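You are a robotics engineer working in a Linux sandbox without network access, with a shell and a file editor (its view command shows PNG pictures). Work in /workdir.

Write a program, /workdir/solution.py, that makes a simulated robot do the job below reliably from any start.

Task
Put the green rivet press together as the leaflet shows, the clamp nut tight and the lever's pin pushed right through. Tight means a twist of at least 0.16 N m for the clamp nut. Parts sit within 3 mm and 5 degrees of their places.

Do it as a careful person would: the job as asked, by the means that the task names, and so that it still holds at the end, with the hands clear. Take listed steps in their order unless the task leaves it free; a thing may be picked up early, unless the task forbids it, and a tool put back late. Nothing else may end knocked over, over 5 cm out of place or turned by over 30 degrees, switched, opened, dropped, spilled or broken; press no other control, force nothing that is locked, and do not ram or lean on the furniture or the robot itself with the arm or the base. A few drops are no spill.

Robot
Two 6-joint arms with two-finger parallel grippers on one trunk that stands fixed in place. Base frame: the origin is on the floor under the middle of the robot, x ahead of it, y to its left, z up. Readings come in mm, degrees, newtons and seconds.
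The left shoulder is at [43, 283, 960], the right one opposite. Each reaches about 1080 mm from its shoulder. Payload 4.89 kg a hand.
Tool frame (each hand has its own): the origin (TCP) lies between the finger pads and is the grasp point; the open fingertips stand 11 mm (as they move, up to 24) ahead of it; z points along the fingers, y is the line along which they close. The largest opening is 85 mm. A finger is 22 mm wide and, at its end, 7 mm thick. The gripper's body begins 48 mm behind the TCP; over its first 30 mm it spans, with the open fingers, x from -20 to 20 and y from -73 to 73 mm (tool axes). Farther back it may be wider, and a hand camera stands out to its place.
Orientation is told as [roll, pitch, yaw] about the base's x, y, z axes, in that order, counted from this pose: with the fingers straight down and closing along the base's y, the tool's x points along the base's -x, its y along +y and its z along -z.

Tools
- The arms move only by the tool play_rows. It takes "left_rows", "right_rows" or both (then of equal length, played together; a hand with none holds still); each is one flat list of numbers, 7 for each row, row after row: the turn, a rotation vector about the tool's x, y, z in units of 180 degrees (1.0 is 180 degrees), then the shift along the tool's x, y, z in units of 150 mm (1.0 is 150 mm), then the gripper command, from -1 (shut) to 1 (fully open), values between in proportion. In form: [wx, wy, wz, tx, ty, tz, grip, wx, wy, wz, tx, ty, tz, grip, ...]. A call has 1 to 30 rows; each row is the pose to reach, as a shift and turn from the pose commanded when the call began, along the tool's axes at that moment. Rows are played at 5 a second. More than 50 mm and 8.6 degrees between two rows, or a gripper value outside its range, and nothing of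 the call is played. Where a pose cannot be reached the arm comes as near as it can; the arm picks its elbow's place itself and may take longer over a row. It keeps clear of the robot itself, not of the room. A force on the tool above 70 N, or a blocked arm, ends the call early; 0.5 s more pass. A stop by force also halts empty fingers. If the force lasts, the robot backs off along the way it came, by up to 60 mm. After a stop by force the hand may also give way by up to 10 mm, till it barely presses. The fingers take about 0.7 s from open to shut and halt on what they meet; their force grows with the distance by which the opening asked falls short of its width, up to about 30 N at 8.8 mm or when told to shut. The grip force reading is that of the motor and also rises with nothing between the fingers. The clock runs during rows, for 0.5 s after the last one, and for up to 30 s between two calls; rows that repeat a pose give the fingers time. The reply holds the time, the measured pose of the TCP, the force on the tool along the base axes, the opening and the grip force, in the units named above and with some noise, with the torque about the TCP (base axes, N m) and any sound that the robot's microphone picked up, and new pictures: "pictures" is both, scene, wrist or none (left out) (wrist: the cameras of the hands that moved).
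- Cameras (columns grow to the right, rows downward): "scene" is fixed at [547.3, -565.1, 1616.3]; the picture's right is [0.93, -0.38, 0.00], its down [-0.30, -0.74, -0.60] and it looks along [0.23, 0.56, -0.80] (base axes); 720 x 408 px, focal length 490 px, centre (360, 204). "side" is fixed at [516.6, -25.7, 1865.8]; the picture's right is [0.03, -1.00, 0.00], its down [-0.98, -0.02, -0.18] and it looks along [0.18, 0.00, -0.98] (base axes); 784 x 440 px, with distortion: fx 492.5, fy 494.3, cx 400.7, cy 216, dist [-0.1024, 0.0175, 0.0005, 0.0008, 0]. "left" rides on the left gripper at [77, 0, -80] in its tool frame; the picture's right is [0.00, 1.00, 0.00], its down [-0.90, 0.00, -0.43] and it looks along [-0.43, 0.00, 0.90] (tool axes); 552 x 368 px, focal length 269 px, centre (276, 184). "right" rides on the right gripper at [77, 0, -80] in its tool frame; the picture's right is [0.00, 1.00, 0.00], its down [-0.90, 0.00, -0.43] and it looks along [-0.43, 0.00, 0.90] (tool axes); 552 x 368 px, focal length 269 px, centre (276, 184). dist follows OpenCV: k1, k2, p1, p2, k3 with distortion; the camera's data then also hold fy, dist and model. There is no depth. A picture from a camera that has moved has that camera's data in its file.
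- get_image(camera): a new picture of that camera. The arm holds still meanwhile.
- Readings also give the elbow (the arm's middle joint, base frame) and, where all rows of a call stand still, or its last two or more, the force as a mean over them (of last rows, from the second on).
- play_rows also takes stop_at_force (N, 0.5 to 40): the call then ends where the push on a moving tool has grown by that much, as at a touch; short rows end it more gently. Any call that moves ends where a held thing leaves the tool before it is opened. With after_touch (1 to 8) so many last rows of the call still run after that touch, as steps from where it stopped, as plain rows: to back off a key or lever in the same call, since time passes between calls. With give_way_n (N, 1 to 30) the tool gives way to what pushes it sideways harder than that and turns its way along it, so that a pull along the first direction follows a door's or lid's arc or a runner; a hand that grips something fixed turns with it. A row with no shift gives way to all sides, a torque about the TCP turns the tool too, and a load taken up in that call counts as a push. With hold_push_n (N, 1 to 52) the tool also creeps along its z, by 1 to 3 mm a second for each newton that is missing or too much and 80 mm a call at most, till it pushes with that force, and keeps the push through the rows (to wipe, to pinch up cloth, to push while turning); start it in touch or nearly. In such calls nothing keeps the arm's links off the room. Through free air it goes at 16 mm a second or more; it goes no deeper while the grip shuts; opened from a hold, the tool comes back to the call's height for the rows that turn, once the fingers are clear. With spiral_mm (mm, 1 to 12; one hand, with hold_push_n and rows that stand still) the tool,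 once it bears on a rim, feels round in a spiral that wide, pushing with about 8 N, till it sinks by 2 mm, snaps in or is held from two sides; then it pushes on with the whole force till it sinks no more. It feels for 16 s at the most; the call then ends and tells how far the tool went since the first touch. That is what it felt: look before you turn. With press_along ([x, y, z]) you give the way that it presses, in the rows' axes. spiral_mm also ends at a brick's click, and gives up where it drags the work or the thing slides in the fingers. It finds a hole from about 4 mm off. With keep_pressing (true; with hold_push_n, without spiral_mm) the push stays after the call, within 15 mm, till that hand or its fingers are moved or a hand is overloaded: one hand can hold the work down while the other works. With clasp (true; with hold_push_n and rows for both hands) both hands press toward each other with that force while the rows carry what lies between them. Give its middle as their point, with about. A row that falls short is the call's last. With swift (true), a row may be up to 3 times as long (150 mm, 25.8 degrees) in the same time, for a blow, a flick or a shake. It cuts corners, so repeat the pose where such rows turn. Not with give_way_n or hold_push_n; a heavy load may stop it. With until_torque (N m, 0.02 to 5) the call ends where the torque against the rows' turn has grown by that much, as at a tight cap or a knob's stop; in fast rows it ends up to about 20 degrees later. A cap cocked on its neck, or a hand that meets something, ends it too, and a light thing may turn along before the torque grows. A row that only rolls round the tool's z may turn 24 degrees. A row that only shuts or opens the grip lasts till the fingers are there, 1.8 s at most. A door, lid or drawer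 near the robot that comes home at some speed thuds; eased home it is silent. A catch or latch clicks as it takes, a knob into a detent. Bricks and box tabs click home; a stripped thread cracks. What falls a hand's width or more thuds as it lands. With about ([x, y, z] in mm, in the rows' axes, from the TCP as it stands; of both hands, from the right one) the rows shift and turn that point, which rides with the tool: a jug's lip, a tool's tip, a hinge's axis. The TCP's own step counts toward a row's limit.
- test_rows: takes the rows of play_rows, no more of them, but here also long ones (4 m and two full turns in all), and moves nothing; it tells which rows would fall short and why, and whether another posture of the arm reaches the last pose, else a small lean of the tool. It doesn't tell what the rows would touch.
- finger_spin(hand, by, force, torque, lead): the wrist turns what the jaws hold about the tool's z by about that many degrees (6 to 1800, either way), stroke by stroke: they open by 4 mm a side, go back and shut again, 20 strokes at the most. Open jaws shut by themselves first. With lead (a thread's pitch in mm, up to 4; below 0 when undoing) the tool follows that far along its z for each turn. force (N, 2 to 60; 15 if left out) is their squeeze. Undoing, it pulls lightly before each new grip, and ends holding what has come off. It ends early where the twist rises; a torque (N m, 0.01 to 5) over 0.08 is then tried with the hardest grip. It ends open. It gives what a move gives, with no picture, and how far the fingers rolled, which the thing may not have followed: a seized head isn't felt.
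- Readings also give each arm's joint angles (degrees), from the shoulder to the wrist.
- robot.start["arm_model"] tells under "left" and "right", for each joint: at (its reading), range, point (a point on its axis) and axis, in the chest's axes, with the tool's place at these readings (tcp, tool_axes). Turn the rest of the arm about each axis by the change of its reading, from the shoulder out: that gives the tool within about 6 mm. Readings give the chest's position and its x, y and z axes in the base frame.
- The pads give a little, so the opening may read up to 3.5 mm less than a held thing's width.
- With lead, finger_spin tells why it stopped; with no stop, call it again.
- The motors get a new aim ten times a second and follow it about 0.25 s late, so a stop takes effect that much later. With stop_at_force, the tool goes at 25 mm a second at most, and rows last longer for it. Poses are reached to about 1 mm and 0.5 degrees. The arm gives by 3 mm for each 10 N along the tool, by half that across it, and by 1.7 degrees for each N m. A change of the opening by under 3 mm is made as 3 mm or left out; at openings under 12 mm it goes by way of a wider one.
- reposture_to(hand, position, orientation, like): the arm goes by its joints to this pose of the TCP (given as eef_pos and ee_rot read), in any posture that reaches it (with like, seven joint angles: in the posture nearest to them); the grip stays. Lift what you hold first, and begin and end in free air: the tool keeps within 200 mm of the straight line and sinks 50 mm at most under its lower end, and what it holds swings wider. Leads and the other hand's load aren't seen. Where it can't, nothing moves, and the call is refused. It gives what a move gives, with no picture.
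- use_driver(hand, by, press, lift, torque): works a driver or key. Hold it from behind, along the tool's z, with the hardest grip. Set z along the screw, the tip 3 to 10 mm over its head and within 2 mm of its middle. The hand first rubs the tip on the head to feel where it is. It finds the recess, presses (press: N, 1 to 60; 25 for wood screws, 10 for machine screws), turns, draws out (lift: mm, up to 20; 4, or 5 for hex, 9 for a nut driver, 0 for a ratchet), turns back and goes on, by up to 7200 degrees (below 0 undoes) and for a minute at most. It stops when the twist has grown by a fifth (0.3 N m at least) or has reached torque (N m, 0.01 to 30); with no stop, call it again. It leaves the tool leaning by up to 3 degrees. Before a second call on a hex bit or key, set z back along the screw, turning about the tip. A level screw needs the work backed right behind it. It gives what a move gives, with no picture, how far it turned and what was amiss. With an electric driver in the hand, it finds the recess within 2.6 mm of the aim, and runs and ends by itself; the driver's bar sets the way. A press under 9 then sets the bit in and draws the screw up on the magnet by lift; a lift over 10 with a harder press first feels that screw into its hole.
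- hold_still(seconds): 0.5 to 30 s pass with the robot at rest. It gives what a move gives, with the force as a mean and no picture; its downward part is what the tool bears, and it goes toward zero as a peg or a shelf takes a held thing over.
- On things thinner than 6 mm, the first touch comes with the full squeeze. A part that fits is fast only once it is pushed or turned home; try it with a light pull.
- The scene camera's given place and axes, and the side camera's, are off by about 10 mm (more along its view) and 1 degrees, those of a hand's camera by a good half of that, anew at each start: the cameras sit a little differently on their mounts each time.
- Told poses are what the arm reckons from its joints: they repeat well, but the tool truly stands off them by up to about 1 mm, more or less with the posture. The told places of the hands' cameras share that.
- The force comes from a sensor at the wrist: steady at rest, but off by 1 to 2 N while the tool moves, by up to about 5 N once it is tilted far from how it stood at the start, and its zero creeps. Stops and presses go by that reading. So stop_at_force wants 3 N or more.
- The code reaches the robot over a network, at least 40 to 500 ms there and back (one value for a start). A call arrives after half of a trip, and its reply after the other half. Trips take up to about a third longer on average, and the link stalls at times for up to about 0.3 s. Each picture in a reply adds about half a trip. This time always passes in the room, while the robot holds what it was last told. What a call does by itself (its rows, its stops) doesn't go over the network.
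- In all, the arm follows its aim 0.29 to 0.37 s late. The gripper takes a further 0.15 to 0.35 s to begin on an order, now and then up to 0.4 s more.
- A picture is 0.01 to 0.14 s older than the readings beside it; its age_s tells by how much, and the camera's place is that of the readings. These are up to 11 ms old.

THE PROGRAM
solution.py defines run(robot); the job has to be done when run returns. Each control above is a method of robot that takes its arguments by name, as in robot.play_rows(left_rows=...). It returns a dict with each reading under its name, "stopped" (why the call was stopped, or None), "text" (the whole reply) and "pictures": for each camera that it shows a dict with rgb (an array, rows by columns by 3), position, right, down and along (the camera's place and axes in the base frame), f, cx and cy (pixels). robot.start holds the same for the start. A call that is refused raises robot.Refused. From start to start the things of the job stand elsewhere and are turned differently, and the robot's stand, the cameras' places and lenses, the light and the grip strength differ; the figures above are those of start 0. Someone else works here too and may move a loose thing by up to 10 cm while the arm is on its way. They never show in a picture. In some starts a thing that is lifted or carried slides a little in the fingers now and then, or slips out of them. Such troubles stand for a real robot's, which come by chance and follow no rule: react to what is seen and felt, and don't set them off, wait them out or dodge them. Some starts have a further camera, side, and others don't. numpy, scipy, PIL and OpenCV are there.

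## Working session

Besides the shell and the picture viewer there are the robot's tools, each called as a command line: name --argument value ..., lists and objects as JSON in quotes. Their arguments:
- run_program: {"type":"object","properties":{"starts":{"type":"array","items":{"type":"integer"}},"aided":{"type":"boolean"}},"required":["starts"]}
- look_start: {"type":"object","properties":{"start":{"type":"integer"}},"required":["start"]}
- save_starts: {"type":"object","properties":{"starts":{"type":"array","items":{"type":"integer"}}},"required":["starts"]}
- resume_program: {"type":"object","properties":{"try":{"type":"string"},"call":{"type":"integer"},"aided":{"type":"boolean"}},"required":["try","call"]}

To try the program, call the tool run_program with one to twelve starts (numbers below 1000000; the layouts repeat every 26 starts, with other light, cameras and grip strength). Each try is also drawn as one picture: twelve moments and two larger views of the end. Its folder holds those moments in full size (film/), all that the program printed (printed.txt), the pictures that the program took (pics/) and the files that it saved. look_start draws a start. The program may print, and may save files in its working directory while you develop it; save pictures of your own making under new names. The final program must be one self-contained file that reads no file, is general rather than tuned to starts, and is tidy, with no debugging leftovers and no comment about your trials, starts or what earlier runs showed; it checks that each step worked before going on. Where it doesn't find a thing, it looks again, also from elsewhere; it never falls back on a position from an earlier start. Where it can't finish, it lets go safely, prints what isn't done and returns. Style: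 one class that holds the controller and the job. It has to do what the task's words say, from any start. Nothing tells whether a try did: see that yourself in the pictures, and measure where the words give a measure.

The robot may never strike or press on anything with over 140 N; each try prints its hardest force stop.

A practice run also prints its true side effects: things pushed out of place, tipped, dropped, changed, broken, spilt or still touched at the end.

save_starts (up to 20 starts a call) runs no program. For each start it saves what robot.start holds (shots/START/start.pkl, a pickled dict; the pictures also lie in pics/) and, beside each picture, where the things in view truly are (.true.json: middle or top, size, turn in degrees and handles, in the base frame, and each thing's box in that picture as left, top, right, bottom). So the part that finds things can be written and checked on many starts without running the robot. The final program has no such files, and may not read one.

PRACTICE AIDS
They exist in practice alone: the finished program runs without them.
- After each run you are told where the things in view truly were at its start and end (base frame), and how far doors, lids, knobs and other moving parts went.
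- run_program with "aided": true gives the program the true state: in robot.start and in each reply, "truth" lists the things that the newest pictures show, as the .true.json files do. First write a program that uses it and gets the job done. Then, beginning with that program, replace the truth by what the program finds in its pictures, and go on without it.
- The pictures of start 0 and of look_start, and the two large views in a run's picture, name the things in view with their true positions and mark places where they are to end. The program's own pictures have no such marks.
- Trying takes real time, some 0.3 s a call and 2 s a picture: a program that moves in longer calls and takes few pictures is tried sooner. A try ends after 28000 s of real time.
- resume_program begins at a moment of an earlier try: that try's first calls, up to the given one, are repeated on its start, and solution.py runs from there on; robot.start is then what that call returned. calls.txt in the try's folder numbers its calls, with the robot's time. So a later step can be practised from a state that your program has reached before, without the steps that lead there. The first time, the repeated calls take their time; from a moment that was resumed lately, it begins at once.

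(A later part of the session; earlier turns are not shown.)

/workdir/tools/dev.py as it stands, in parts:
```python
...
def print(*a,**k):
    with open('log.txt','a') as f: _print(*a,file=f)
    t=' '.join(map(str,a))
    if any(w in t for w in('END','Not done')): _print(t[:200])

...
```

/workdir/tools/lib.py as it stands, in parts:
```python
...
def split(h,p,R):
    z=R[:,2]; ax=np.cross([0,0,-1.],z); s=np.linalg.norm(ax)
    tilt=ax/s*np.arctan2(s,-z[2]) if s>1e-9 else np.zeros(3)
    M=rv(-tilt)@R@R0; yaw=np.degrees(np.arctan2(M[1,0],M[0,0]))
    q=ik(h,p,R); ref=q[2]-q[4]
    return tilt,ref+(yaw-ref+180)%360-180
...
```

```bash
cd /workdir && ls runs/048_start20 | head; head -c 1500 runs/048_start20/calls.txt; wc runs/048_start20/calls.txt; cat tools/dev.py; cat tools/pics.py
```

```text
calls.txt
film
film.png
pics
printed.txt
solution.py
1 3.5 s play_rows
2 4.8 s play_rows
3 6.1 s play_rows
4 7.5 s play_rows
5 10.9 s play_rows
6 12.3 s play_rows
7 12.5 s get_image
8 16.8 s play_rows
9 18.1 s play_rows
10 18.3 s get_image
11 23.6 s play_rows
12 24.9 s play_rows
13 25.1 s get_image
14 29.5 s play_rows
15 30.8 s play_rows
16 34.1 s play_rows
17 35.4 s play_rows
18 36.7 s play_rows
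19 37.0 s get_image
20 41.2 s play_rows
21 42.5 s play_rows
22 42.7 s get_image
23 48.0 s play_rows
24 49.3 s play_rows
25 50.6 s play_rows
26 50.9 s get_image
27 64.0 s play_rows
28 65.3 s play_rows
29 66.6 s play_rows
30 66.8 s get_image
31 70.7 s play_rows
32 72.0 s play_rows
33 72.2 s get_image
34 76.5 s play_rows
35 77.8 s play_rows
36 78.1 s get_image
37 82.3 s play_rows
38 83.6 s play_rows
39 83.8 s get_image
40 88.1 s play_rows
41 89.5 s play_rows
42 89.7 s get_image
43 96.8 s play_rows
44 98.7 s play_rows
45 100.0 s play_rows
46 101.3 s play_rows
47 107.2 s play_rows
48 110.0 s play_rows
49 111.3 s play_rows
50 111.6 s get_image
51 115.6 s play_rows
52 117.0 s play_rows
53 117.2 s get_image
54 121.7 s play_rows
55 123.0 s play_rows
56 123.2 s get_image
57 127.5 s play_rows
58 128.8 s play_rows
59 129.0 s get_image
60 133.3 s play_rows
61 134.6 s play_rows
62 134.8 s get_image
63 151.9 s play_rows
64 153.2 s play_rows
65 153.5 s get_image
66 172.6 s play_rows
67 174.0 s play_rows
68 178.6 s play_rows
69 179.9 s play_rows
70 181.2 s play_rows
71 181.4 s get_image
72 202.1 s play_rows
73 203.4 s play_rows
74 209.6 s play_rows
75  2718 10872 63692 runs/048_start20/calls.txt


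# ======== development hooks (not part of the final program)
import sys, pickle, time, traceback, os
np.set_printoptions(precision=1, suppress=True, linewidth=200)

LAY=True
def true_poses(truth):
    out={}
    for t in truth or []:
        n=t['name'].split()[-1]; out[n]=t
    return out

_print=print
def print(*a,**k):
    with open('log.txt','a') as f: _print(*a,file=f)
    t=' '.join(map(str,a))
    if any(w in t for w in('END','Not done')): _print(t[:200])

class Proxy:
    def __init__(s,r,n=0): s.r=r; s.n=n; s.start=r.start; s.Refused=r.Refused; s.truth={}; s.raw=None
    def __getattr__(s,k):
        f=getattr(s.r,k)
        def g(**kw):
            s.n+=1; rep=f(**kw)
            if s.n>1200: raise KeyError('dev cap')
            if k=='get_image': s.truth=true_poses(rep.get('truth')); s.raw=rep['pictures'][kw['camera']]
            else:
                if rep['stopped'] and 'as much as was asked' not in rep['stopped']: print('      STOP',s.n,rep['stopped'][:150])
                for line in rep['text'].split(chr(10)):
                    if any(w in line.lower() for w in('sound','heard','microphone','thud','click','crack')): print('      SOUND',s.n,line[:150])
            return rep
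        return g

class Dev(RivetPress):
    def say(s,*a): print(f'[{s.robot.n} {s.reply["time_s"]:.0f}s]',*a,flush=True)
    def err(s,n,pose):
        t=s.robot.truth.get(n)
        if t is None: return ''
        e=apply(pose,SHAPES[n].middle)-t['centre']
        return f"err {e} true {t['centre']} yaw {t['yaw']:.0f} tilt {t['tilt']}"
    def look(s,hand):
        v=super().look(hand); v.n=s.robot.n; v.truth=s.robot.truth
        raw=dict(s.robot.raw); raw['rgb']=cv2.imencode('.jpg',raw['rgb'],[1,97,cv2.IMWRITE_JPEG_SAMPLING_FACTOR,cv2.IMWRITE_JPEG_SAMPLING_FACTOR_444])[1]
        pickle.dump(dict(pic=raw,hand=hand,tools=v.tools,gaps=v.gaps,truth=s.robot.truth,where=dict(s.where),mount=s.mount,mount_error=s.mount_error,bench=s.bench,bench_colour=s.bench_colour,held={h:vars(l).copy() for h,l in s.held.items()},done=list(s.done)),open(f'view{v.n:04d}.pkl','wb'))
        return v
    def anchored_look(s,hand):
        v=super().anchored_look(hand); s.say('    anchor',hand,v.offset); return v
    def find(s,name,views,fallen=False):
        t=time.time(); f=super().find(name,views,fallen); m=apply(f.pose,SHAPES[name].middle)
        tr=[v.truth[name] for v in views if name in v.truth]
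        s.say(f'  {"refind" if name in s.last_seen else "find"} {name} {m} up {f.pose[2,2]:.1f} views {len(views)} col {f.colour:.2f} sup {f.support:.2f}',f'err {m-tr[-1]["centre"]}' if tr else '',f'{time.time()-t:.0f}s'); return f
    def polish(s,name,views,g,**k):
        f=super().polish(name,views,g,**k)
        if sys._getframe(1).f_code.co_name=='pick': s.say(f'    polish {name} col {f.colour:.2f} sup {f.support:.2f}',s.err(name,f.pose))
        return f
    def plan(s,name,pose,hands,*a):
        t=time.time(); p=super().plan(name,pose,hands,*a)
        if sys._getframe(1).f_code.co_name!='bring_near': return p
        if p:
            a=pose@p.reach; b=p.goal@p.grip; d=lambda T:f'yaw {bearing(T[:3,1])-90:.0f} lean {np.degrees(np.arcsin(T[:3,2]@np.cross(T[:3,1],[0,0,1]))):.0f}'
            s.say(f'  plan {name} {p.hand} cost {p.cost:.1f} open {p.opening} w {p.width} pick {a[:3,3]} {d(a)} -> {b[:3,3]} {d(b)} {time.time()-t:.0f}s')
        else: s.say(f'  plan {name} none {time.time()-t:.0f}s')
        return p
    def refine(s,*a,**k):
        s.lastfit=super().refine(*a,**k); return s.lastfit
    def check_hold(s,hand,views,**k):
        g=s.held[hand].trusted; p=super().check_hold(hand,views,**k); n=s.held[hand].name; m=SHAPES[n].middle
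        d=apply(invert(s.held[hand].grip),m)-apply(invert(g),m)
        sup=s.refine(n,p,views,[.01]*6,reaches=(1.5,)).support
        s.say(f'    hold {n} gap {s.gap(hand)} F {s.reply[hand+"_grip_force"]} shift {d} turn {spin_of(invert(s.held[hand].grip)@g)} sup {sup:.2f}','DOUBT'*bool(s.held[hand].doubtful),s.err(n,p)); return p
    def watch(s,*hands):
        v=super().watch(*hands)
        if 'head' in s.done:
            r=invert(s.where['base'])@s.where['head']; s.say(f'    head {r[:3,3]} {spin_of(r)} sup {s.lastfit.support:.2f}',s.err('head',s.where['head']))
        return v
    def correct(s,hand,pose):
        a=s.aim[hand]; r=super().correct(hand,pose); s.say(f'    correct {s.held[hand].name} {r:.2f}',s.aim[hand][:3,3]-a[:3,3],spin_of(s.aim[hand]@invert(a))); return r
    def insert(s,hand,*h,**k):
        n=s.robot.n; p=s.tool(hand); name=s.held[hand].name; w=s.places(name)[1]; s.pushing=(hand,p,w); s.pecks=[]
        try: return super().insert(hand,*h,**k)
        finally: s.pushing=None; s.say(f'  push {name}','PECKS'*(len(s.pecks)>1),' '.join(s.pecks),s.reply[hand+'_ft_force'])
    def is_pinned(s,hand):
        p=s.tool(hand); r=super().is_pinned(hand); s.say('  pinned',r,s.tool(hand)[:3,3]-p[:3,3],s.reply[hand+'_ft_force']); return r
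    def roll_upright(s):
        p=s.where['lever']; s.say('  ROLL',np.degrees(np.arctan2(p[2,1],p[2,2]))); super().roll_upright()
    def relay(s,name,hands):
        t=time.time(); p=super().relay(name,hands)
        if not p: s.say(f'  RELAY {name} none {time.time()-t:.0f}s'); return p
        a=s.where[name]@p.reach; b=p.goal@p.grip; d=lambda T:f'yaw {bearing(T[:3,1])-90:.0f} lean {np.degrees(np.arcsin(T[:3,2]@np.cross(T[:3,1],[0,0,1]))):.0f}'
        s.say(f'  RELAY {name} {p.hand} cost {p.cost:.1f} open {p.opening} w {p.width} pick {a[:3,3]} {d(a)} -> {b[:3,3]} {d(b)} {time.time()-t:.0f}s'); return p
    def settle(s,hand,goal):
        try: super().settle(hand,goal)
        except RuntimeError: s.say('  SHORT',goal[:3,3],s.tool(hand)[:3,3],s.reply['text'][:300].replace(chr(10),' | ')); raise
    def look_across(s,hand,name):
        t=time.time(); super().look_across(hand,name); s.say('  ACROSS',name,s.reply[hand+'_eef_pos'],s.reply[hand+'_ee_rot'],f'{time.time()-t:.0f}s')
    def drive_home(s,hand):
        g=s.places('pin')[0][0]; s.homing=(hand,g); r=super().drive_home(hand); s.homing=None; return r
    def lose(s,name): s.say('  LOSE',name,s.err(name,s.where[name])); super().lose(name)
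    def fits(s,*a,**k):
        r=super().fits(*a,**k); s.lastbest=r[0]; return r
    def follow(s,hand,poses,**o):
        p=s.tool(hand); r=super().follow(hand,poses,**o)
        if getattr(s,'pushing',None) and s.pushing[0]==hand and o.get('stop_at_force') and len(poses)>1 and sys._getframe(2).f_code.co_name=='move_by': _,q,w=s.pushing; s.pecks.append(f'{(s.tool(hand)[:3,3]-q[:3,3]+w)@unit(w):.1f}')
        if getattr(s,'homing',None) and o.get('stop_at_force',0)>=20: s.say('  home',r,apply(invert(s.homing[1])@s.tool(hand),(-11,0,fingertip(0))),s.reply[hand+'_ft_force'])
        if 'until_torque' in o and not r: s.say('  torque stop',s.reply[hand+'_eef_pos'],s.reply[hand+'_ee_rot'],s.reply[hand+'_wrist_torque'])
        return r
    def twist(s,hand):
        t=super().twist(hand); s.tw.append(t); return t
    def nip_up(s,hand,yaw):
        s.tw=[]; r=super().nip_up(hand,yaw); s.say('  nip',r,' '.join(f'{t*100:.0f}' for t in s.tw)); return r
    def sits(s,name,views,goal,least=0):
        r=super().sits(name,views,goal,least); f=s.lastbest; m=SHAPES[name].middle
        s.say(f'  sits {name} {r} {apply(f.pose,m)-apply(goal,m)} sup {f.support:.2f} col {f.colour:.2f} views {len(views)} worth {f.worth:.2f} least {least:.2f}',s.err(name,f.pose)); return r
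    def find_base(s):
        super().find_base(); s.say('base',s.where['base'][:3,3],f"{bearing(s.where['base'][:3,0]):.2f}")
    def lay(s,name):
        rng=np.random.default_rng(int(abs(s.where[name][0,3])*100)); ways=[r for r,h in FALLS[name] if abs(r[2,2])<.3 and not h]
        for resting in [ways[rng.integers(len(ways))]]+[rest(180)[0]]*(name in('guard','nut')):
            takings={}
            for _ in range(25):
                spots=s.free_spots(name,np.array([rng.uniform(650,900),rng.uniform(-250,350),0])); stop=s.on_bench(name,resting,spots[0],rng.uniform(0,360))
                p=s.plan(name,s.where[name],s.free_hands(),np.array([stop@turn('z',a) for a in range(0,360,30 if name in ROUND else 360)]),takings)
                if p:
                    if s.pick(p): s.set_down(p.hand,p.goal); s.say('  LAID',name,stop[:3,3],stop[:3,2]); break
                    takings={}
                    if name not in s.where: s.locate(name,s.look_at(s.last_seen[name]))
        s.lose(name)
    def fit(s,name):
        laid=vars(s).setdefault('laid',set())
        if LAY and name not in laid and (name not in('guard','nut') or (name=='nut')==(s.where['base'][0,3]>815)): laid.add(name); s.lay(name)
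        super().fit(name)
    def dump(s): pickle.dump({k:v for k,v in vars(s).items() if k not in('robot','reply','troubles','views')},open(f'state{s.robot.n:04d}.pkl','wb'))
    def recover(s): super().recover(); s.dump()
    def attempt(s,title,step):
        s.follow('left',[s.aim['left']]) if s.where else None
        s.dump()
        s.say('STEP','fit' if title in SEATS else '',title,f'cpu {time.process_time():.0f}')
        def logged():
            try: step()
            except Exception as e: s.say('TROUBLE',repr(e)[:150],[f.name for f in traceback.extract_tb(e.__traceback__)][-4:]); raise
        return super().attempt(title,logged)

def run(robot):
    if RESUME:
        b=Dev.__new__(Dev); vars(b).update(pickle.loads(RESUME)); b.robot=Proxy(robot,RESUME_AT); b.reply=robot.start; b.troubles=RuntimeError,ValueError,robot.Refused; b.views=[]; vars(b).setdefault('failures',Counter()); b.aim={h:b.tool(h) for h in HANDS} if b.aim is None else b.aim
    else: b=Dev(Proxy(robot))
    with suppress(KeyError): b.run()
    b.say('END',f'cpu {time.process_time():.0f}')
"""pics.py RUN out cols name... : montage of a run's pictures (turned upright)"""
import sys,cv2,numpy as np,glob
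run,out,cols=sys.argv[1],sys.argv[2],int(sys.argv[3]); ims=[]
for n in sys.argv[4:]:
    f=glob.glob(f'/workdir/runs/{run}/pics/{int(n):03d}_*.png')[0]; im=np.ascontiguousarray(cv2.imread(f)[::-1,::-1]); im=(255*(im/255.)**.8).astype(np.uint8)
    cv2.putText(im,f.split('/')[-1],(5,20),0,.6,(0,255,255),2); ims.append(im)
while len(ims)%cols: ims.append(0*ims[0])
cv2.imwrite(out,np.vstack([np.hstack(ims[i:i+cols]) for i in range(0,len(ims),cols)]))
```

```bash
cd /workdir && cat src/4_vision.py; ls runs/048_start20/pics | wc -l; awk '/get_image/{n++; if ($2>1050 && $2<2500) printf "%d:c%d:%ds ", n,$1,$2}' runs/048_start20/calls.txt; ls runs/048_start20/pics | sed -n 1,12p
```

```text
    # ------------------------------------------------------------ seeing

    def look(self, hand):
        """Takes a picture with a hand's camera. A hand's first picture has to show mostly bench."""
        shot = self.robot.get_image(camera=hand)['pictures'][hand]
        rgb, told = shot['rgb'].astype(np.float32), camera_pose(shot)
        bench = self.bench_colour.setdefault(hand, np.median(rgb[90:230, 130:420], axis=(0, 1)))
        tools = {side: self.tool(side) for side in HANDS}
        tools[hand] = told @ invert(self.mount[hand])
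        image = cv2.GaussianBlur(rgb * np.float32(130 / bench.mean()), (0, 0), 0.6)
        slopes = np.stack([cv2.Sobel(image, -1, *order) / 8 for order in ((1, 0), (0, 1))], axis=-1)
        return SimpleNamespace(hand=hand, told=told, offset=np.zeros(3), tools=tools,
                               gaps={side: round(self.gap(side)) for side in HANDS},
                               focal=shot['f'], centre=np.array([shot['cx'], shot['cy']]) - 0.5,
                               size=np.array(rgb.shape[1::-1]), colours=colour_maps(rgb, bench),
                               image=image, slopes=slopes)

    def eye(self, view):
        return shift(view.offset) @ view.told @ self.mount_error[view.hand]

    def project(self, view, points):
        """The pixels of points, and which of them lie in the picture."""
        local = apply(invert(self.eye(view)), points)
        pixels = view.focal * local[..., :2] / np.maximum(local[..., 2:], 1) + view.centre
        return pixels, (local[..., 2] > 20) & (pixels > 3).all(-1) & (pixels < view.size - 4).all(-1)

    def blockers(self, view, names):
        """The hands and these things as groups of solids, each with its pose and a margin."""
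        groups = [(hand_solids(view.gaps[side])[:-2 if side == view.hand else None], view.tools[side], 1.0)
                  for side in HANDS]
        return groups + [(SHAPES[name].solids, self.where[name], 6 if name == 'leaflet' else -1.2) for name in names]

    def in_sight(self, view, name, pose, points, own=True):
        eye = self.eye(view)[:3, 3]
        seen = self.project(view, points)[1]
        groups = self.blockers(view, set(self.where) - {name}) + own * [(SHAPES[name].solids, pose, -0.25)]
        for solids, frame, margin in groups:
            back = invert(frame)
            seen[seen] = ~screened(solids, apply(back, points[seen]), apply(back, eye), margin)
        return seen

    def unexplained(self, view, name=None):
        """The pixels that show neither a hand nor a piece of a known thing that might be taken for this one."""
        alike = {name and SHAPES[name].solids[0].colour, 'paper', name != 'die' and 'wood'}
        pieces = [([solid for solid in SHAPES[other].solids if solid.colour in alike], pose, 0)
                  for other, pose in self.where.items() if other != name]
        free = np.ones(view.size[::-1], np.uint8)
        for solids, frame, _ in self.blockers(view, []) + pieces:
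            for solid in solids:
                corners = apply(frame, np.vstack(solid.corners))
                if apply(invert(self.eye(view)), corners)[:, 2].min() > 5:
                    cv2.fillConvexPoly(free, cv2.convexHull(self.project(view, corners)[0].astype(np.int32)), 0)
        return cv2.erode(free, np.ones((4, 4), np.uint8))

    def visible_edges(self, view, name, pose):
        """Points on the edges of a thing that a picture should show distinctly, with pixels and normals."""
        points, directions, numbers = outline_of(SHAPES[name], apply(invert(pose), self.eye(view)[:3, 3]))
        points, directions = apply(pose, points), directions @ pose[:3, :3].T
        wanted = 0.08 * np.minimum(np.bincount(numbers), EDGE_WORTH).sum()
        keep = self.in_sight(view, name, pose, points)
        points, numbers = points[keep], numbers[keep]
        pixels = self.project(view, points)[0]
        along = unit(self.project(view, points + 0.1 * directions[keep])[0] - pixels)
        normals = along[:, ::-1] * [1, -1]
        one, two = cKDTree(pixels).query_pairs(6, output_type='ndarray').T
        twins = ((numbers[one] != numbers[two]) & (abs((along[one] * along[two]).sum(1)) > 0.9)
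                 & (abs(((pixels[one] - pixels[two]) * normals[one]).sum(1)) < 2.5))
        keep = ~np.isin(np.arange(len(points)), [one[twins], two[twins]])
        eye, points, normals, numbers = self.eye(view), points[keep], normals[keep], numbers[keep]
        local = apply(invert(eye), points)
        inward = -(normals * local[:, :2]).sum(1) / local[:, 2]
        pull = np.column_stack([normals, inward]) * view.focal / local[:, 2:] @ eye[:3, :3].T
        return SimpleNamespace(points=points, pixels=pixels[keep], normals=normals, pull=pull, wanted=wanted,
                               shares=np.minimum(1, EDGE_WORTH / np.bincount(numbers)[numbers]))

    def match(self, view, name, pose, reach):
        """Pairs the visible edges of a thing at this pose with edges in the picture."""
        edges = self.visible_edges(view, name, pose)
        image, colour = view.image, SHAPES[name].solids[0].colour
        if reach > 3 and colour != 'wood':
            image = np.dstack([image, 100 * view.colours[COLOURS.index(colour)]])
        edges.misses, strengths = nearest_edges(image, edges.pixels, edges.normals, reach)
        edges.weights = ramp(strengths, 4, 20)
        return edges

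    def scan(self, name, views, pose, directions):
        """Slides a thing over a plane and returns the few poses at which its edges meet the most contrast."""
        offsets = np.mgrid[-16:17, -16:17].reshape(2, -1).T @ directions * 0.6 * SHAPES[name].step
        scores = np.zeros(len(offsets))
        for view in views:
            edges = self.visible_edges(view, name, pose)
            pixels, inside = self.project(view, edges.points + offsets[:, None])
            columns, rows = np.moveaxis((pixels + 0.5) * inside[..., None], -1, 0).astype(int)
            across = (view.slopes[rows, columns] @ edges.normals[:, :, None])[..., 0]
            scores += (inside * ramp(length(across), 3, 16)) @ edges.shares
        grid = scores.reshape(33, 33).astype(np.float32)
        peaks = np.flatnonzero(grid == cv2.dilate(grid, np.ones((3, 3))))
        return [shift(offsets[peak]) @ pose for peak in peaks[np.argsort(-scores[peaks])[:3]]]

    def refine(self, name, pose, views, slack, axes=np.eye(4), reaches=(6, 4, 2.5, 1.5, 1.5)):
        """Fits a thing's edges to pictures. Slack is how far it may shift along and turn about the axes."""
        frame = axes.copy()
        frame[:3, 3] = apply(pose, SHAPES[name].middle)
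        inside, twist = invert(frame) @ pose, np.zeros(6)
        for reach in reaches:
            found = [self.match(view, name, pose, reach) for view in views]
            jacobian = np.vstack([leverage(edges, frame @ shift(twist[:3])) for edges in found])
            step, support = robust_step(jacobian, found, slack, twist, reach, PICTURE_WORTH)
            twist += step
            pose = frame @ nudge(twist) @ inside
        return SimpleNamespace(pose=pose, support=support)

    def likeness(self, name, poses, views, masks=None):
        """How well the colours on and around a thing agree with the pictures; with masks, for many poses."""
        form, chance = SHAPES[name], np.random.default_rng(0)
        spots, labels = form.skin, form.colours
        if form.solids[0].colour == 'wood':
            spots = np.vstack([edge for edge in form.edges if edge[0, 2] > form.corners[:, 2].min()])
            spots[:, 3:] = 0, 0, 1
        chosen = chance.permutation(len(spots))[:140 if len(poses) > 200 else 400]
        halo = chance.permutation(form.halo[abs(form.halo[:, 3:] @ poses[0, 2, :3]) < 0.5, :3])[:24]
        turned = np.swapaxes(poses[:, :3, :3], 1, 2)
        points = np.vstack([spots[chosen, :3], halo]) @ turned + poses[:, None, :3, 3]
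        normals, own = spots[chosen, 3:] @ turned, len(chosen)
        labels = np.append(labels[chosen], [form.colours[0]] * len(halo))
        mirrors = labels[:own] == np.where(normals[..., 2] < 0.5, COLOURS.index('steel'), -1)
        mirrors |= labels[:own] == np.where(normals[..., 2] > 0.9, COLOURS.index('brass'), -1)
        agreed, asked = np.zeros((2, *points.shape[:2]))
        for number, view in enumerate(views):
            pixels, inside = self.project(view, points)
            columns, rows = np.moveaxis((pixels + 0.5) * inside[..., None], -1, 0).astype(int)
            sight = unit(self.eye(view)[:3, 3] - form.middle @ turned - poses[:, :3, 3])
            weight = 1.0 * inside * (masks[number][rows, columns] if masks else
                                     self.in_sight(view, name, poses[0], points[0], own=False))
            weight[:, :own] *= np.maximum((normals @ sight[..., None])[..., 0], 0) * ~mirrors
            agreed += weight * view.colours[labels, rows, columns]
            asked += weight
        on = agreed[:, :own].sum(1) / (asked[:, :own].sum(1) + 0.04 * (~mirrors).sum(1) + 0.1)
        return on * (1 - (agreed[:, own:].sum(1) + 1) / (asked[:, own:].sum(1) + 2))

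    def coverage(self, views, masks, colour, points):
        """How much of a colour the pictures show around each point."""
        agreed, asked = np.zeros((2, len(points)))
        for view, mask in zip(views, masks):
            pixels, inside = self.project(view, points)
            columns, rows = ((pixels + 0.5) * inside[:, None]).astype(int).T
            amount = cv2.blur(view.colours[COLOURS.index(colour)].astype(np.float32) * mask, (9, 9))
            agreed += inside * mask[rows, columns] * amount[rows, columns]
            asked += inside * mask[rows, columns]
        return agreed / (asked + 0.3)

    def outline_bench(self, views, height):
        grid = np.moveaxis(np.mgrid[350:1500:10, -1000:1000:10, height:height + 1], 0, -1)
        share = self.coverage(views, [self.unexplained(view) for view in views], 'bench', grid.reshape(-1, 3))
        area = cv2.morphologyEx((share > 0.6).astype(np.uint8).reshape(grid.shape[:2]), cv2.MORPH_OPEN, np.ones((5, 5)))
        _, pieces, sizes, _ = cv2.connectedComponentsWithStats(area)
        top = grid[pieces == 1 + sizes[1:, cv2.CC_STAT_AREA].argmax()][:, 0, :2]
        self.bench = prism('bench', cv2.boxPoints(cv2.minAreaRect(top.astype(np.float32))), 0, height)

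    def footing(self, name, poses, floor):
        """The share of a lying thing that would, at each pose, be over the bench and clear of all else."""
        skin = np.random.default_rng(0).permutation(SHAPES[name].skin[:, :3])[:12]
        points = (skin @ np.swapaxes(poses[:, :3, :3], 1, 2) + poses[:, None, :3, 3]).reshape(-1, 3)
        points[:, 2] = floor + 4
        clear = distance([self.bench], points * [1, 1, 0.5]) < 0
        for other, pose in self.where.items():
            clear &= distance(SHAPES[other].solids, apply(invert(pose), points)) > 0
        return clear.reshape(len(poses), -1).mean(1)

    def search(self, name, views, resting, floor, yaws=range(0, 360, 15)):
        """The likeliest poses of a thing that rests in this attitude at this height, by colour."""
        form, masks = SHAPES[name], [self.unexplained(view, name) for view in views]
        landmark = apply(resting, np.vstack(form.solids[0].corners).mean(0))
        drop = floor - apply(resting, form.corners)[:, 2].min()
        resting = shift(*-landmark[:2], drop) @ resting
        cell, (low, high) = 2 * form.step, np.percentile(self.bench.outline, [0, 100], axis=0)
        spots = np.mgrid[low[0]:high[0]:cell, low[1]:high[1]:cell, 1:2].reshape(3, -1).T
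        away = np.min([length((spots - shoulder)[:, :2]) for shoulder in self.shoulder.values()], axis=0)
        spots = spots[(distance([self.bench], spots) < 0) & (away < 1000 + form.span)]
        spots[:, 2] = landmark[2] + drop
        yaws = [0] if name in ROUND and abs(resting[2, 2]) > 0.99 else yaws
        spots = spots[np.argsort(-self.coverage(views, masks, form.solids[0].colour, spots))[:6000 // len(yaws)]]
        places = np.array([(x, y, yaw) for x, y, _ in spots for yaw in yaws])

        def judge(tried):
            poses = flat_poses(tried) @ resting
            footing = self.footing(name, poses, floor) if abs(resting[2, 2]) < 0.9 else 1
            return self.likeness(name, poses, views, masks) * footing ** 2

        scores, best, chance = judge(places), [], np.random.default_rng(0)
        for _ in range(6):
            place = places[scores.argmax()]
            scores[(length(places[:, :2] - place[:2]) < 25) & (abs(wrap(places[:, 2] - place[2])) < 50)] = -1
            for size in (1, 0.5, 0.25):
                tries = place + size * chance.normal(size=(100, 3)) * [cell, cell, 8 * (len(yaws) > 1)]
                tries[0] = place
                worth = judge(tries)
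                place = tries[worth.argmax()]
            best.append((worth.max(), flat_poses(place[None])[0] @ resting))
        return [pose for _, pose in sorted(best, key=lambda found: -found[0])[:4]]

    def showing(self, views, point):
        """The three nearest pictures that show a point."""
        views = sorted(views, key=lambda view: length(view.told[:3, 3] - point))
        return [view for view in views if self.project(view, point[None])[1][0]][:3]

    def fits(self, name, views, guesses, slack, axes=None):
        """Fits each guessed pose to the pictures; the fit that they bear out best comes first."""
        fits = []
        for guess in guesses:
            near = self.showing(views, apply(guess, SHAPES[name].middle))
            fit = self.refine(name, guess, near if near and name != 'leaflet' else views, slack,
                              turn('z', bearing(guess[:3, 0])) if axes is None else axes)
            fit.colour = self.likeness(name, fit.pose[None], views)[0]
            fit.worth = (0.1 + fit.colour) * fit.support ** 2
            fits.append(fit)
        return sorted(fits, key=lambda fit: -fit.worth)

    def polish(self, name, views, guesses, propped=False):
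        """Fits a resting thing from the guessed poses, then from likely ones around the best of them."""
        slack = (15, 15, 0.5, 25, 0.7, 15) if name == 'lever' else (15, 15, 0.3, 0.2, 0.2, 15)
        slack = np.maximum(slack, 7 * propped)
        likely = []
        for fit in self.fits(name, views, guesses, slack)[:3]:
            near = self.showing(views, apply(fit.pose, SHAPES[name].middle))
            likely += [fit.pose] + self.scan(name, near, fit.pose, np.eye(3)[:2])
        if name == 'lever':
            rolled = [likely[0] @ turn('x', roll) for roll in np.arange(22.5, 180, 22.5)]
            near = self.showing(views, apply(likely[0], SHAPES[name].middle))
            likely += [self.scan(name, near, pose, np.eye(3)[:2])[0] for pose in rolled]
        fits = self.fits(name, views, likely, slack) + self.fits(name, views, guesses[:2], slack / 100)
        fit = max(fits, key=lambda fit: fit.worth)
        if name == 'lever' and fit.pose[2, 2] < 0:
            fit.pose = fit.pose @ turn('x', 180)
        return fit

    def find_fixture(self, name, views):
        """The pose of the leaflet, the die's block or the lever's cradle that the pictures bear out best."""
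        floor, yaw = self.bench.high, bearing(self.where['base'][:3, 0])
        if name == 'block':
            guesses = [shift(apply(self.where['die'], (0, 0, 14))) @ turn('z', angle) for angle in range(0, 360, 30)]
        elif name == 'cradle':
            guesses = [pose @ shift(along, 0, 0) for pose in self.search(name, views, np.eye(4), floor, [yaw])
                       for along in (-24, -12, 0, 12, 24)]
            guesses.append(shift(*apply(self.where['lever'], (68, 0, 0))[:2], floor) @ turn('z', yaw))
        else:
            guesses = self.search(name, views, np.eye(4), floor, range(-45, 46, 15))
        return self.polish(name, views, guesses)

    def find(self, name, views, fallen=False):
        """The pose of a resting part that the pictures bear out best."""
        fits, thickest = [], np.vstack(SHAPES[name].solids[0].corners).mean(0)
        rests = RESTS[name] + fallen * FALLS[name]
        for resting, height in rests + fallen * [(resting, PLATE) for resting, _ in rests]:
            fits.append(self.polish(name, views, self.search(name, views, resting, self.bench.high + height)))
            if name not in ROUND or abs(resting[2, 2]) < 0.9:
                pose = fits[-1].pose
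                fits.append(self.polish(name, views, [about(apply(pose, thickest), turn('z', 180)) @ pose]))
        fit = max(fits, key=lambda fit: fit.worth)
        near = self.showing(views, apply(fit.pose, SHAPES[name].middle))
        if name in self.handled and fit.support < 0.7 and len(near) > 1:
            rival = self.polish(name, views, [shift(0, 0, height) @ fit.pose for height in (0, 5, 10)], propped=True)
            fit = rival if rival.worth > 1.3 * fit.worth else fit
        return fit

    def calibrate(self, views, base, twists):
        """Fits the base's pose together with the twists by which the cameras sit off their told places."""
        twists, offsets = np.array(twists, float), np.zeros((len(views), 3))
        for reach, give in ((14, 6), (10, 6), (7, 4), (4, 2), (2.5, 0.5), (1.5, 0.4), (1.5, 0.4)):
            self.mount_error = {hand: nudge(twist) for hand, twist in zip(HANDS, twists)}
            blocks, found = [], []
            for number, view in enumerate(views):
                view.offset = offsets[number]
                edges = self.match(view, 'base', base, reach)
                block = np.zeros((len(edges.misses), 18 + offsets.size))
                first = 6 + 6 * HANDS.index(view.hand)
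                block[:, :6] = leverage(edges, base)
                block[:, first:first + 6] = -leverage(edges, self.eye(view))
                block[:, 18 + 3 * number:21 + 3 * number] = -edges.pull
                blocks.append(block)
                found.append(edges)
            slack = [50, 50, 50, 0.01, 0.01, 20] + [6, 6, 8, 0.6, 0.6, 0.6] * 2 + [give] * offsets.size
            strain = np.concatenate([np.zeros(6), twists.ravel(), offsets.ravel()])
            step, support = robust_step(np.vstack(blocks), found, slack, strain, reach)
            base = base @ nudge(step[:6] * [1, 1, 1, 0, 0, 1])
            twists += step[6:18].reshape(2, 6)
            offsets += step[18:].reshape(-1, 3)
        return SimpleNamespace(base=base, twists=twists, support=support)

    def viewpoint(self, hand, target, veer, lean):
        """A free pose within reach from which a hand's camera looks at a point from well above, or None."""
        heading, cloud = bearing(target - self.shoulder[hand]), self.obstacles(hand)
        for tilt, far in product((0, 10, 20, 30, 40), range(230, 400, 20)):
            pose = (shift(target) @ turn('z', heading) @ turn('y', -tilt) @ attitude(veer, lean)
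                    @ shift(-apply(self.mount[hand], (0, 0, far))))
            posture = self.posture(hand, pose)
            if (pose[2, 3] > self.bench.high + 160 and posture.stretch < 795 and abs(posture.roll) < 168
                    and self.clearance(hand, pose, WIDE, cloud) >= 25):
                return pose
        return None

    def look_at(self, target, veer=0, lean=0, hands=HANDS):
        """A close picture of a point, as a list that is empty if no free hand can take it."""
        for hand in sorted(hands, key=lambda side: length(target - self.shoulder[side])):
            if hand not in self.held:
                self.park(self.other(hand))
                pose = self.viewpoint(hand, target, veer, lean)
                if pose is not None:
                    self.opening[hand] = WIDE
                    self.travel(hand, pose)
                    return [self.look(hand)]
        return []

    def look_across(self, hand, name):
        """Brings a hand's camera to where it best tells how the other hand's load stands before its place."""
        carrier = self.other(hand)
        pose, view = self.where[name], self.look(carrier)
        self.opening[hand] = self.opening[hand] if hand in self.held else 30
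        gap = round(self.gap(hand)) if hand in self.held else 30
        wrist = np.column_stack([self.posture(carrier, self.aim[carrier]).joints, [60] * 3])
        cloud = np.vstack([self.obstacles(hand), wrist])
        cloud = np.vstack([cloud, cloud - np.append(self.places(name)[1], 0)])

        def knowledge(picture):
            rows = leverage(self.visible_edges(picture, name, pose), pose)
            return rows.T @ rows / max(1, len(rows) / PICTURE_WORTH)

        known, options = knowledge(view) + np.eye(6) / 25, []
        for yaw, lean, far in product(range(-90, 91, 15), (20, 40, 55), (140, 180, 230, 290, 360)):
            tool = shift(pose[:3, 3]) @ attitude(yaw, lean) @ shift(-apply(self.mount[hand], (0, -0.2 * far, far)))
            posture = self.posture(hand, tool)
            if (posture.stretch < 795 and abs(posture.roll) < 165
                    and self.clearance(hand, tool, gap, cloud, self.held.get(hand)) >= 20):
                picture = SimpleNamespace(**{**vars(view), 'hand': hand, 'told': tool @ self.mount[hand],
                                             'tools': {**view.tools, hand: tool}, 'gaps': {**view.gaps, hand: gap}})
                side_on = abs(unit((picture.told - pose)[:3, 3]) @ self.aim[carrier][:3, 1])
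                options.append(((2 - side_on) * np.trace(np.linalg.inv(known + knowledge(picture))[:3, :3]), tool))
        for _, tool in sorted(options, key=lambda option: option[0])[:7:2]:
            with suppress(RuntimeError):
                self.travel(hand, tool)
                return
            self.park(hand)

    def overview(self, aside=0):
        """Pictures of the whole bench from above."""
        views = []
        for hand in self.free_hands():
            side = np.sign(self.shoulder[hand][1])
            self.park(self.other(hand))
            self.opening[hand] = WIDE
            for x, y, z, yaw, lean in ((690, 330, 1090, 0, 0), (850, 370, 1050, -90, 0), (660, 130, 1110, 0, 28)):
                self.travel(hand, shift(x, side * (y + aside) + 50, z) @ attitude(side * yaw, lean))
                views.append(self.look(hand))
        return views

    def locate(self, name, views):
        """Finds a resting part for sure. Pictures that it takes to that end are added to the views."""
        for number, veer in enumerate((0, 75, -75, None, 0, 140, -140, 40)):
            if views:
                fit = self.find(name, views, fallen=name in self.handled or number > 1)
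                middle = apply(fit.pose, SHAPES[name].middle)
                close = [view for view in self.showing(views, middle) if length(view.told[:3, 3] - middle) < 300]
                clear = fit.support > 0.55 or (number > 1 and fit.worth > (0.11 if number < 5 else FAINTEST))
                if clear and fit.colour > 0.15 and len(close) > (name in self.handled):
                    self.where[name] = fit.pose
                    return
            views += self.look_at(middle, veer) if views and veer is not None else self.overview(-90)
        raise RuntimeError(f'the {name} is not to be seen')

    def lose(self, name):
        """Notes that a part is no longer where it was thought to be."""
        self.last_seen[name] = np.append(apply(self.where.pop(name), SHAPES[name].middle)[:2], self.bench.high)

    def find_base(self):
        """Finds the bench, the leaflet, the base and how the cameras sit."""
        self.views, around = self.overview(), []
        self.outline_bench(self.views, 740)
        guesses = [self.search('base', self.views, np.eye(4), height)[0] for height in range(700, 781, 20)]
        self.where['base'] = guesses[2]
        self.where['leaflet'] = self.find_fixture('leaflet', self.views).pose
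        middle = apply(guesses[2], (45, 0, 10))
        for hand, (veer, lean) in product(HANDS[::-1], ((-150, 0), (-75, -5), (0, 25), (75, -15), (150, 0))):
            around += self.look_at(middle, veer, lean, [hand])
        flip = about(SHAPES['base'].middle, turn('z', 180))
        fits = [self.calibrate(around, pose, np.zeros((2, 6))) for guess in guesses for pose in (guess, guess @ flip)]
        fit = max(fits, key=lambda fit: fit.support)
        fit = self.calibrate(around, fit.base, fit.twists)
        if fit.support < 0.7:
            raise RuntimeError('the base is not to be seen')
        self.where['base'] = fit.base
        self.outline_bench(self.views, fit.base[2, 3] - PLATE)
        self.views += around[2::5]
        del self.where['leaflet']
        self.where['leaflet'] = self.find_fixture('leaflet', self.views).pose

    def find_parts(self):
        for name in PLAINEST_FIRST:
            if name not in self.where:
                self.locate(name, self.views)
        for name in ('block', 'cradle'):
            fit = self.find_fixture(name, self.views)
            if fit.support < 0.5:
                fit = self.find_fixture(name, self.views + self.look_at(apply(fit.pose, SHAPES[name].middle), 60))
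            if fit.support > 0.42:
                self.where[name] = fit.pose
        self.views.clear()
910
72:c413:1055s 73:c416:1060s 74:c419:1069s 75:c422:1074s 76:c428:1084s 77:c443:1123s 78:c446:1128s 79:c452:1138s 80:c459:1156s 81:c463:1162s 82:c466:1169s 83:c475:1202s 84:c478:1211s 85:c481:1216s 86:c487:1227s 87:c497:1247s 88:c502:1261s 89:c507:1269s 90:c515:1282s 91:c527:1308s 92:c533:1323s 93:c536:1328s 94:c542:1339s 95:c552:1363s 96:c557:1376s 97:c560:1381s 98:c567:1393s 99:c579:1420s 100:c583:1431s 101:c586:1437s 102:c593:1449s 103:c603:1473s 104:c611:1493s 105:c614:1498s 106:c620:1508s 107:c630:1532s 108:c634:1544s 109:c637:1549s 110:c643:1560s 111:c654:1585s 112:c658:1596s 113:c661:1602s 114:c668:1614s 115:c680:1639s 116:c684:1651s 117:c689:1659s 118:c695:1669s 119:c705:1693s 120:c709:1704s 121:c713:1711s 122:c719:1722s 123:c731:1748s 124:c735:1760s 125:c738:1765s 126:c744:1776s 127:c754:1799s 128:c762:1819s 129:c765:1824s 130:c771:1835s 131:c781:1858s 132:c785:1869s 133:c789:1875s 134:c796:1888s 135:c806:1911s 136:c810:1921s 137:c813:1927s 138:c819:1938s 139:c829:1961s 140:c833:1971s 141:c836:1977s 142:c842:1988s 143:c854:2015s 144:c859:2026s 145:c862:2032s 146:c869:2044s 147:c879:2067s 148:c885:2080s 149:c889:2087s 150:c896:2099s 151:c907:2123s 152:c927:2177s 153:c930:2182s 154:c936:2193s 155:c951:2235s 156:c954:2240s 157:c960:2251s 158:c968:2274s 159:c972:2280s 160:c976:2287s 161:c982:2298s 162:c992:2317s 163:c995:2322s 164:c998:2327s 165:c1004:2338s 166:c1015:2358s 167:c1019:2364s 168:c1022:2369s 169:c1028:2380s 170:c1038:2399s 171:c1042:2405s 172:c1045:2411s 173:c1051:2421s 174:c1060:2439s 175:c1065:2447s 176:c1068:2452s 177:c1074:2463s 178:c1083:2480s 179:c1090:2494s 000_left.json
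000_left.png
000_right.json
000_right.png
000_scene.json
000_scene.png
000_side.json
000_side.png
009_left.json
009_left.png
013_left.json
013_left.png
```

```bash
cd /workdir && python - <<'E'
import glob,re,os
fs=sorted(glob.glob('runs/048_start20/pics/*.png'),key=lambda f:int(os.path.basename(f).split('_')[0]))
fs=[f for f in fs if not os.path.basename(f).startswith('000')]
print(len(fs)); print([(i+1,os.path.basename(f)) for i,f in enumerate(fs)][76:104])
print([(i+1,os.path.basename(f)) for i,f in enumerate(fs)][-12:])
fs=sorted(glob.glob('runs/048_start63/pics/*.png'),key=lambda f:int(os.path.basename(f).split('_')[0]))
fs=[f for f in fs if not os.path.basename(f).startswith('000')]
print(len(fs)); print([os.path.basename(f)[:-4] for i,f in enumerate(fs)][55:])
E
cat runs/048_start20/pics/009_left.json
```

```text
451
[(77, '492_left.png'), (78, '496_left.png'), (79, '502_left.png'), (80, '509_right.png'), (81, '513_right.png'), (82, '516_right.png'), (83, '526_right.png'), (84, '529_right.png'), (85, '532_right.png'), (86, '538_right.png'), (87, '548_right.png'), (88, '554_right.png'), (89, '559_right.png'), (90, '567_right.png'), (91, '579_right.png'), (92, '586_right.png'), (93, '589_right.png'), (94, '595_right.png'), (95, '605_right.png'), (96, '610_right.png'), (97, '613_right.png'), (98, '621_right.png'), (99, '633_right.png'), (100, '637_right.png'), (101, '640_right.png'), (102, '647_right.png'), (103, '658_right.png'), (104, '666_right.png')]
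[(440, '2718_right.png'), (441, '2721_right.png'), (442, '2727_right.png'), (443, '2737_right.png'), (444, '2741_right.png'), (445, '2745_right.png'), (446, '2752_right.png'), (447, '2761_right.png'), (448, '2764_right.png'), (449, '2767_right.png'), (450, '2773_right.png'), (451, '2782_right.png')]
250
['251_left', '380_left', '389_right', '394_right', '402_right', '407_right', '411_right', '412_left', '414_right', '415_left', '456_right', '459_right', '460_left', '462_right', '463_left', '505_right', '508_right', '509_left', '511_right', '512_left', '521_right', '522_left', '528_right', '537_left', '540_left', '543_left', '550_right', '553_right', '560_right', '563_right', '565_right', '570_right', '573_right', '581_left', '585_left', '593_left', '607_right', '611_right', '617_right', '633_left', '636_left', '642_left', '651_right', '654_right', '657_right', '664_right', '674_right', '677_right', '680_right', '686_right', '695_right', '699_right', '703_right', '709_right', '718_right', '721_right', '724_right', '730_right', '739_right', '742_right', '745_right', '752_right', '761_right', '768_right', '771_right', '777_right', '786_right', '789_right', '792_right', '799_right', '808_right', '811_right', '814_right', '820_right', '831_right', '835_right', '838_right', '844_right', '854_right', '858_right', '861_right', '867_right', '876_right', '879_right', '882_right', '889_right', '898_right', '906_right', '910_right', '916_right', '926_right', '929_right', '932_right', '938_right', '948_right', '953_right', '957_right', '963_right', '974_right', '979_right', '984_right', '990_right', '1000_right', '1003_right', '1006_right', '1012_right', '1021_right', '1024_right', '1027_right', '1034_right', '1044_right', '1060_left', '1063_left', '1069_left', '1080_left', '1083_left',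 '1090_left', '1099_right', '1102_right', '1107_right', '1114_right', '1125_right', '1128_right', '1131_right', '1137_right', '1149_right', '1152_right', '1155_right', '1161_right', '1172_right', '1175_right', '1178_right', '1185_right', '1195_right', '1199_right', '1202_right', '1208_right', '1217_right', '1225_right', '1228_right', '1234_right', '1243_right', '1246_right', '1249_right', '1255_right', '1265_right', '1268_right', '1271_right', '1277_right', '1287_right', '1290_right', '1293_right', '1300_right', '1312_right', '1316_right', '1319_right', '1325_right', '1334_right', '1337_right', '1340_right', '1346_right', '1356_right', '1364_right', '1369_right', '1375_right', '1386_right', '1389_right', '1392_right', '1398_right', '1408_right', '1411_right', '1417_right', '1421_right', '1425_right', '1426_left', '1428_right', '1429_left', '1431_right', '1432_left', '1434_right', '1435_left', '1441_right', '1445_left', '1446_right', '1448_left', '1449_right', '1471_left', '1482_right', '1483_left', '1485_right', '1486_left', '1488_right', '1489_left', '1493_right', '1494_left']
{"position": [612.1, 380.1, 1170.0], "right": [-0.0022, 1.0, 0.0007], "down": [0.9024, 0.0017, 0.4307], "along": [0.4307, 0.0016, -0.9024], "f": 269.2, "cx": 276.0, "cy": 184.0, "age_s": 0.036}
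```

```bash
cd /workdir && python tools/pics.py 048_start20 /tmp/a.png 3 509 513 516 526 529 532 538 548 2764 2767 2773 2782 && python tools/pics.py 048_start63 /tmp/b.png 3 651 654 657 664 674 677 680 1408 1411
```

```text
(no output)
```

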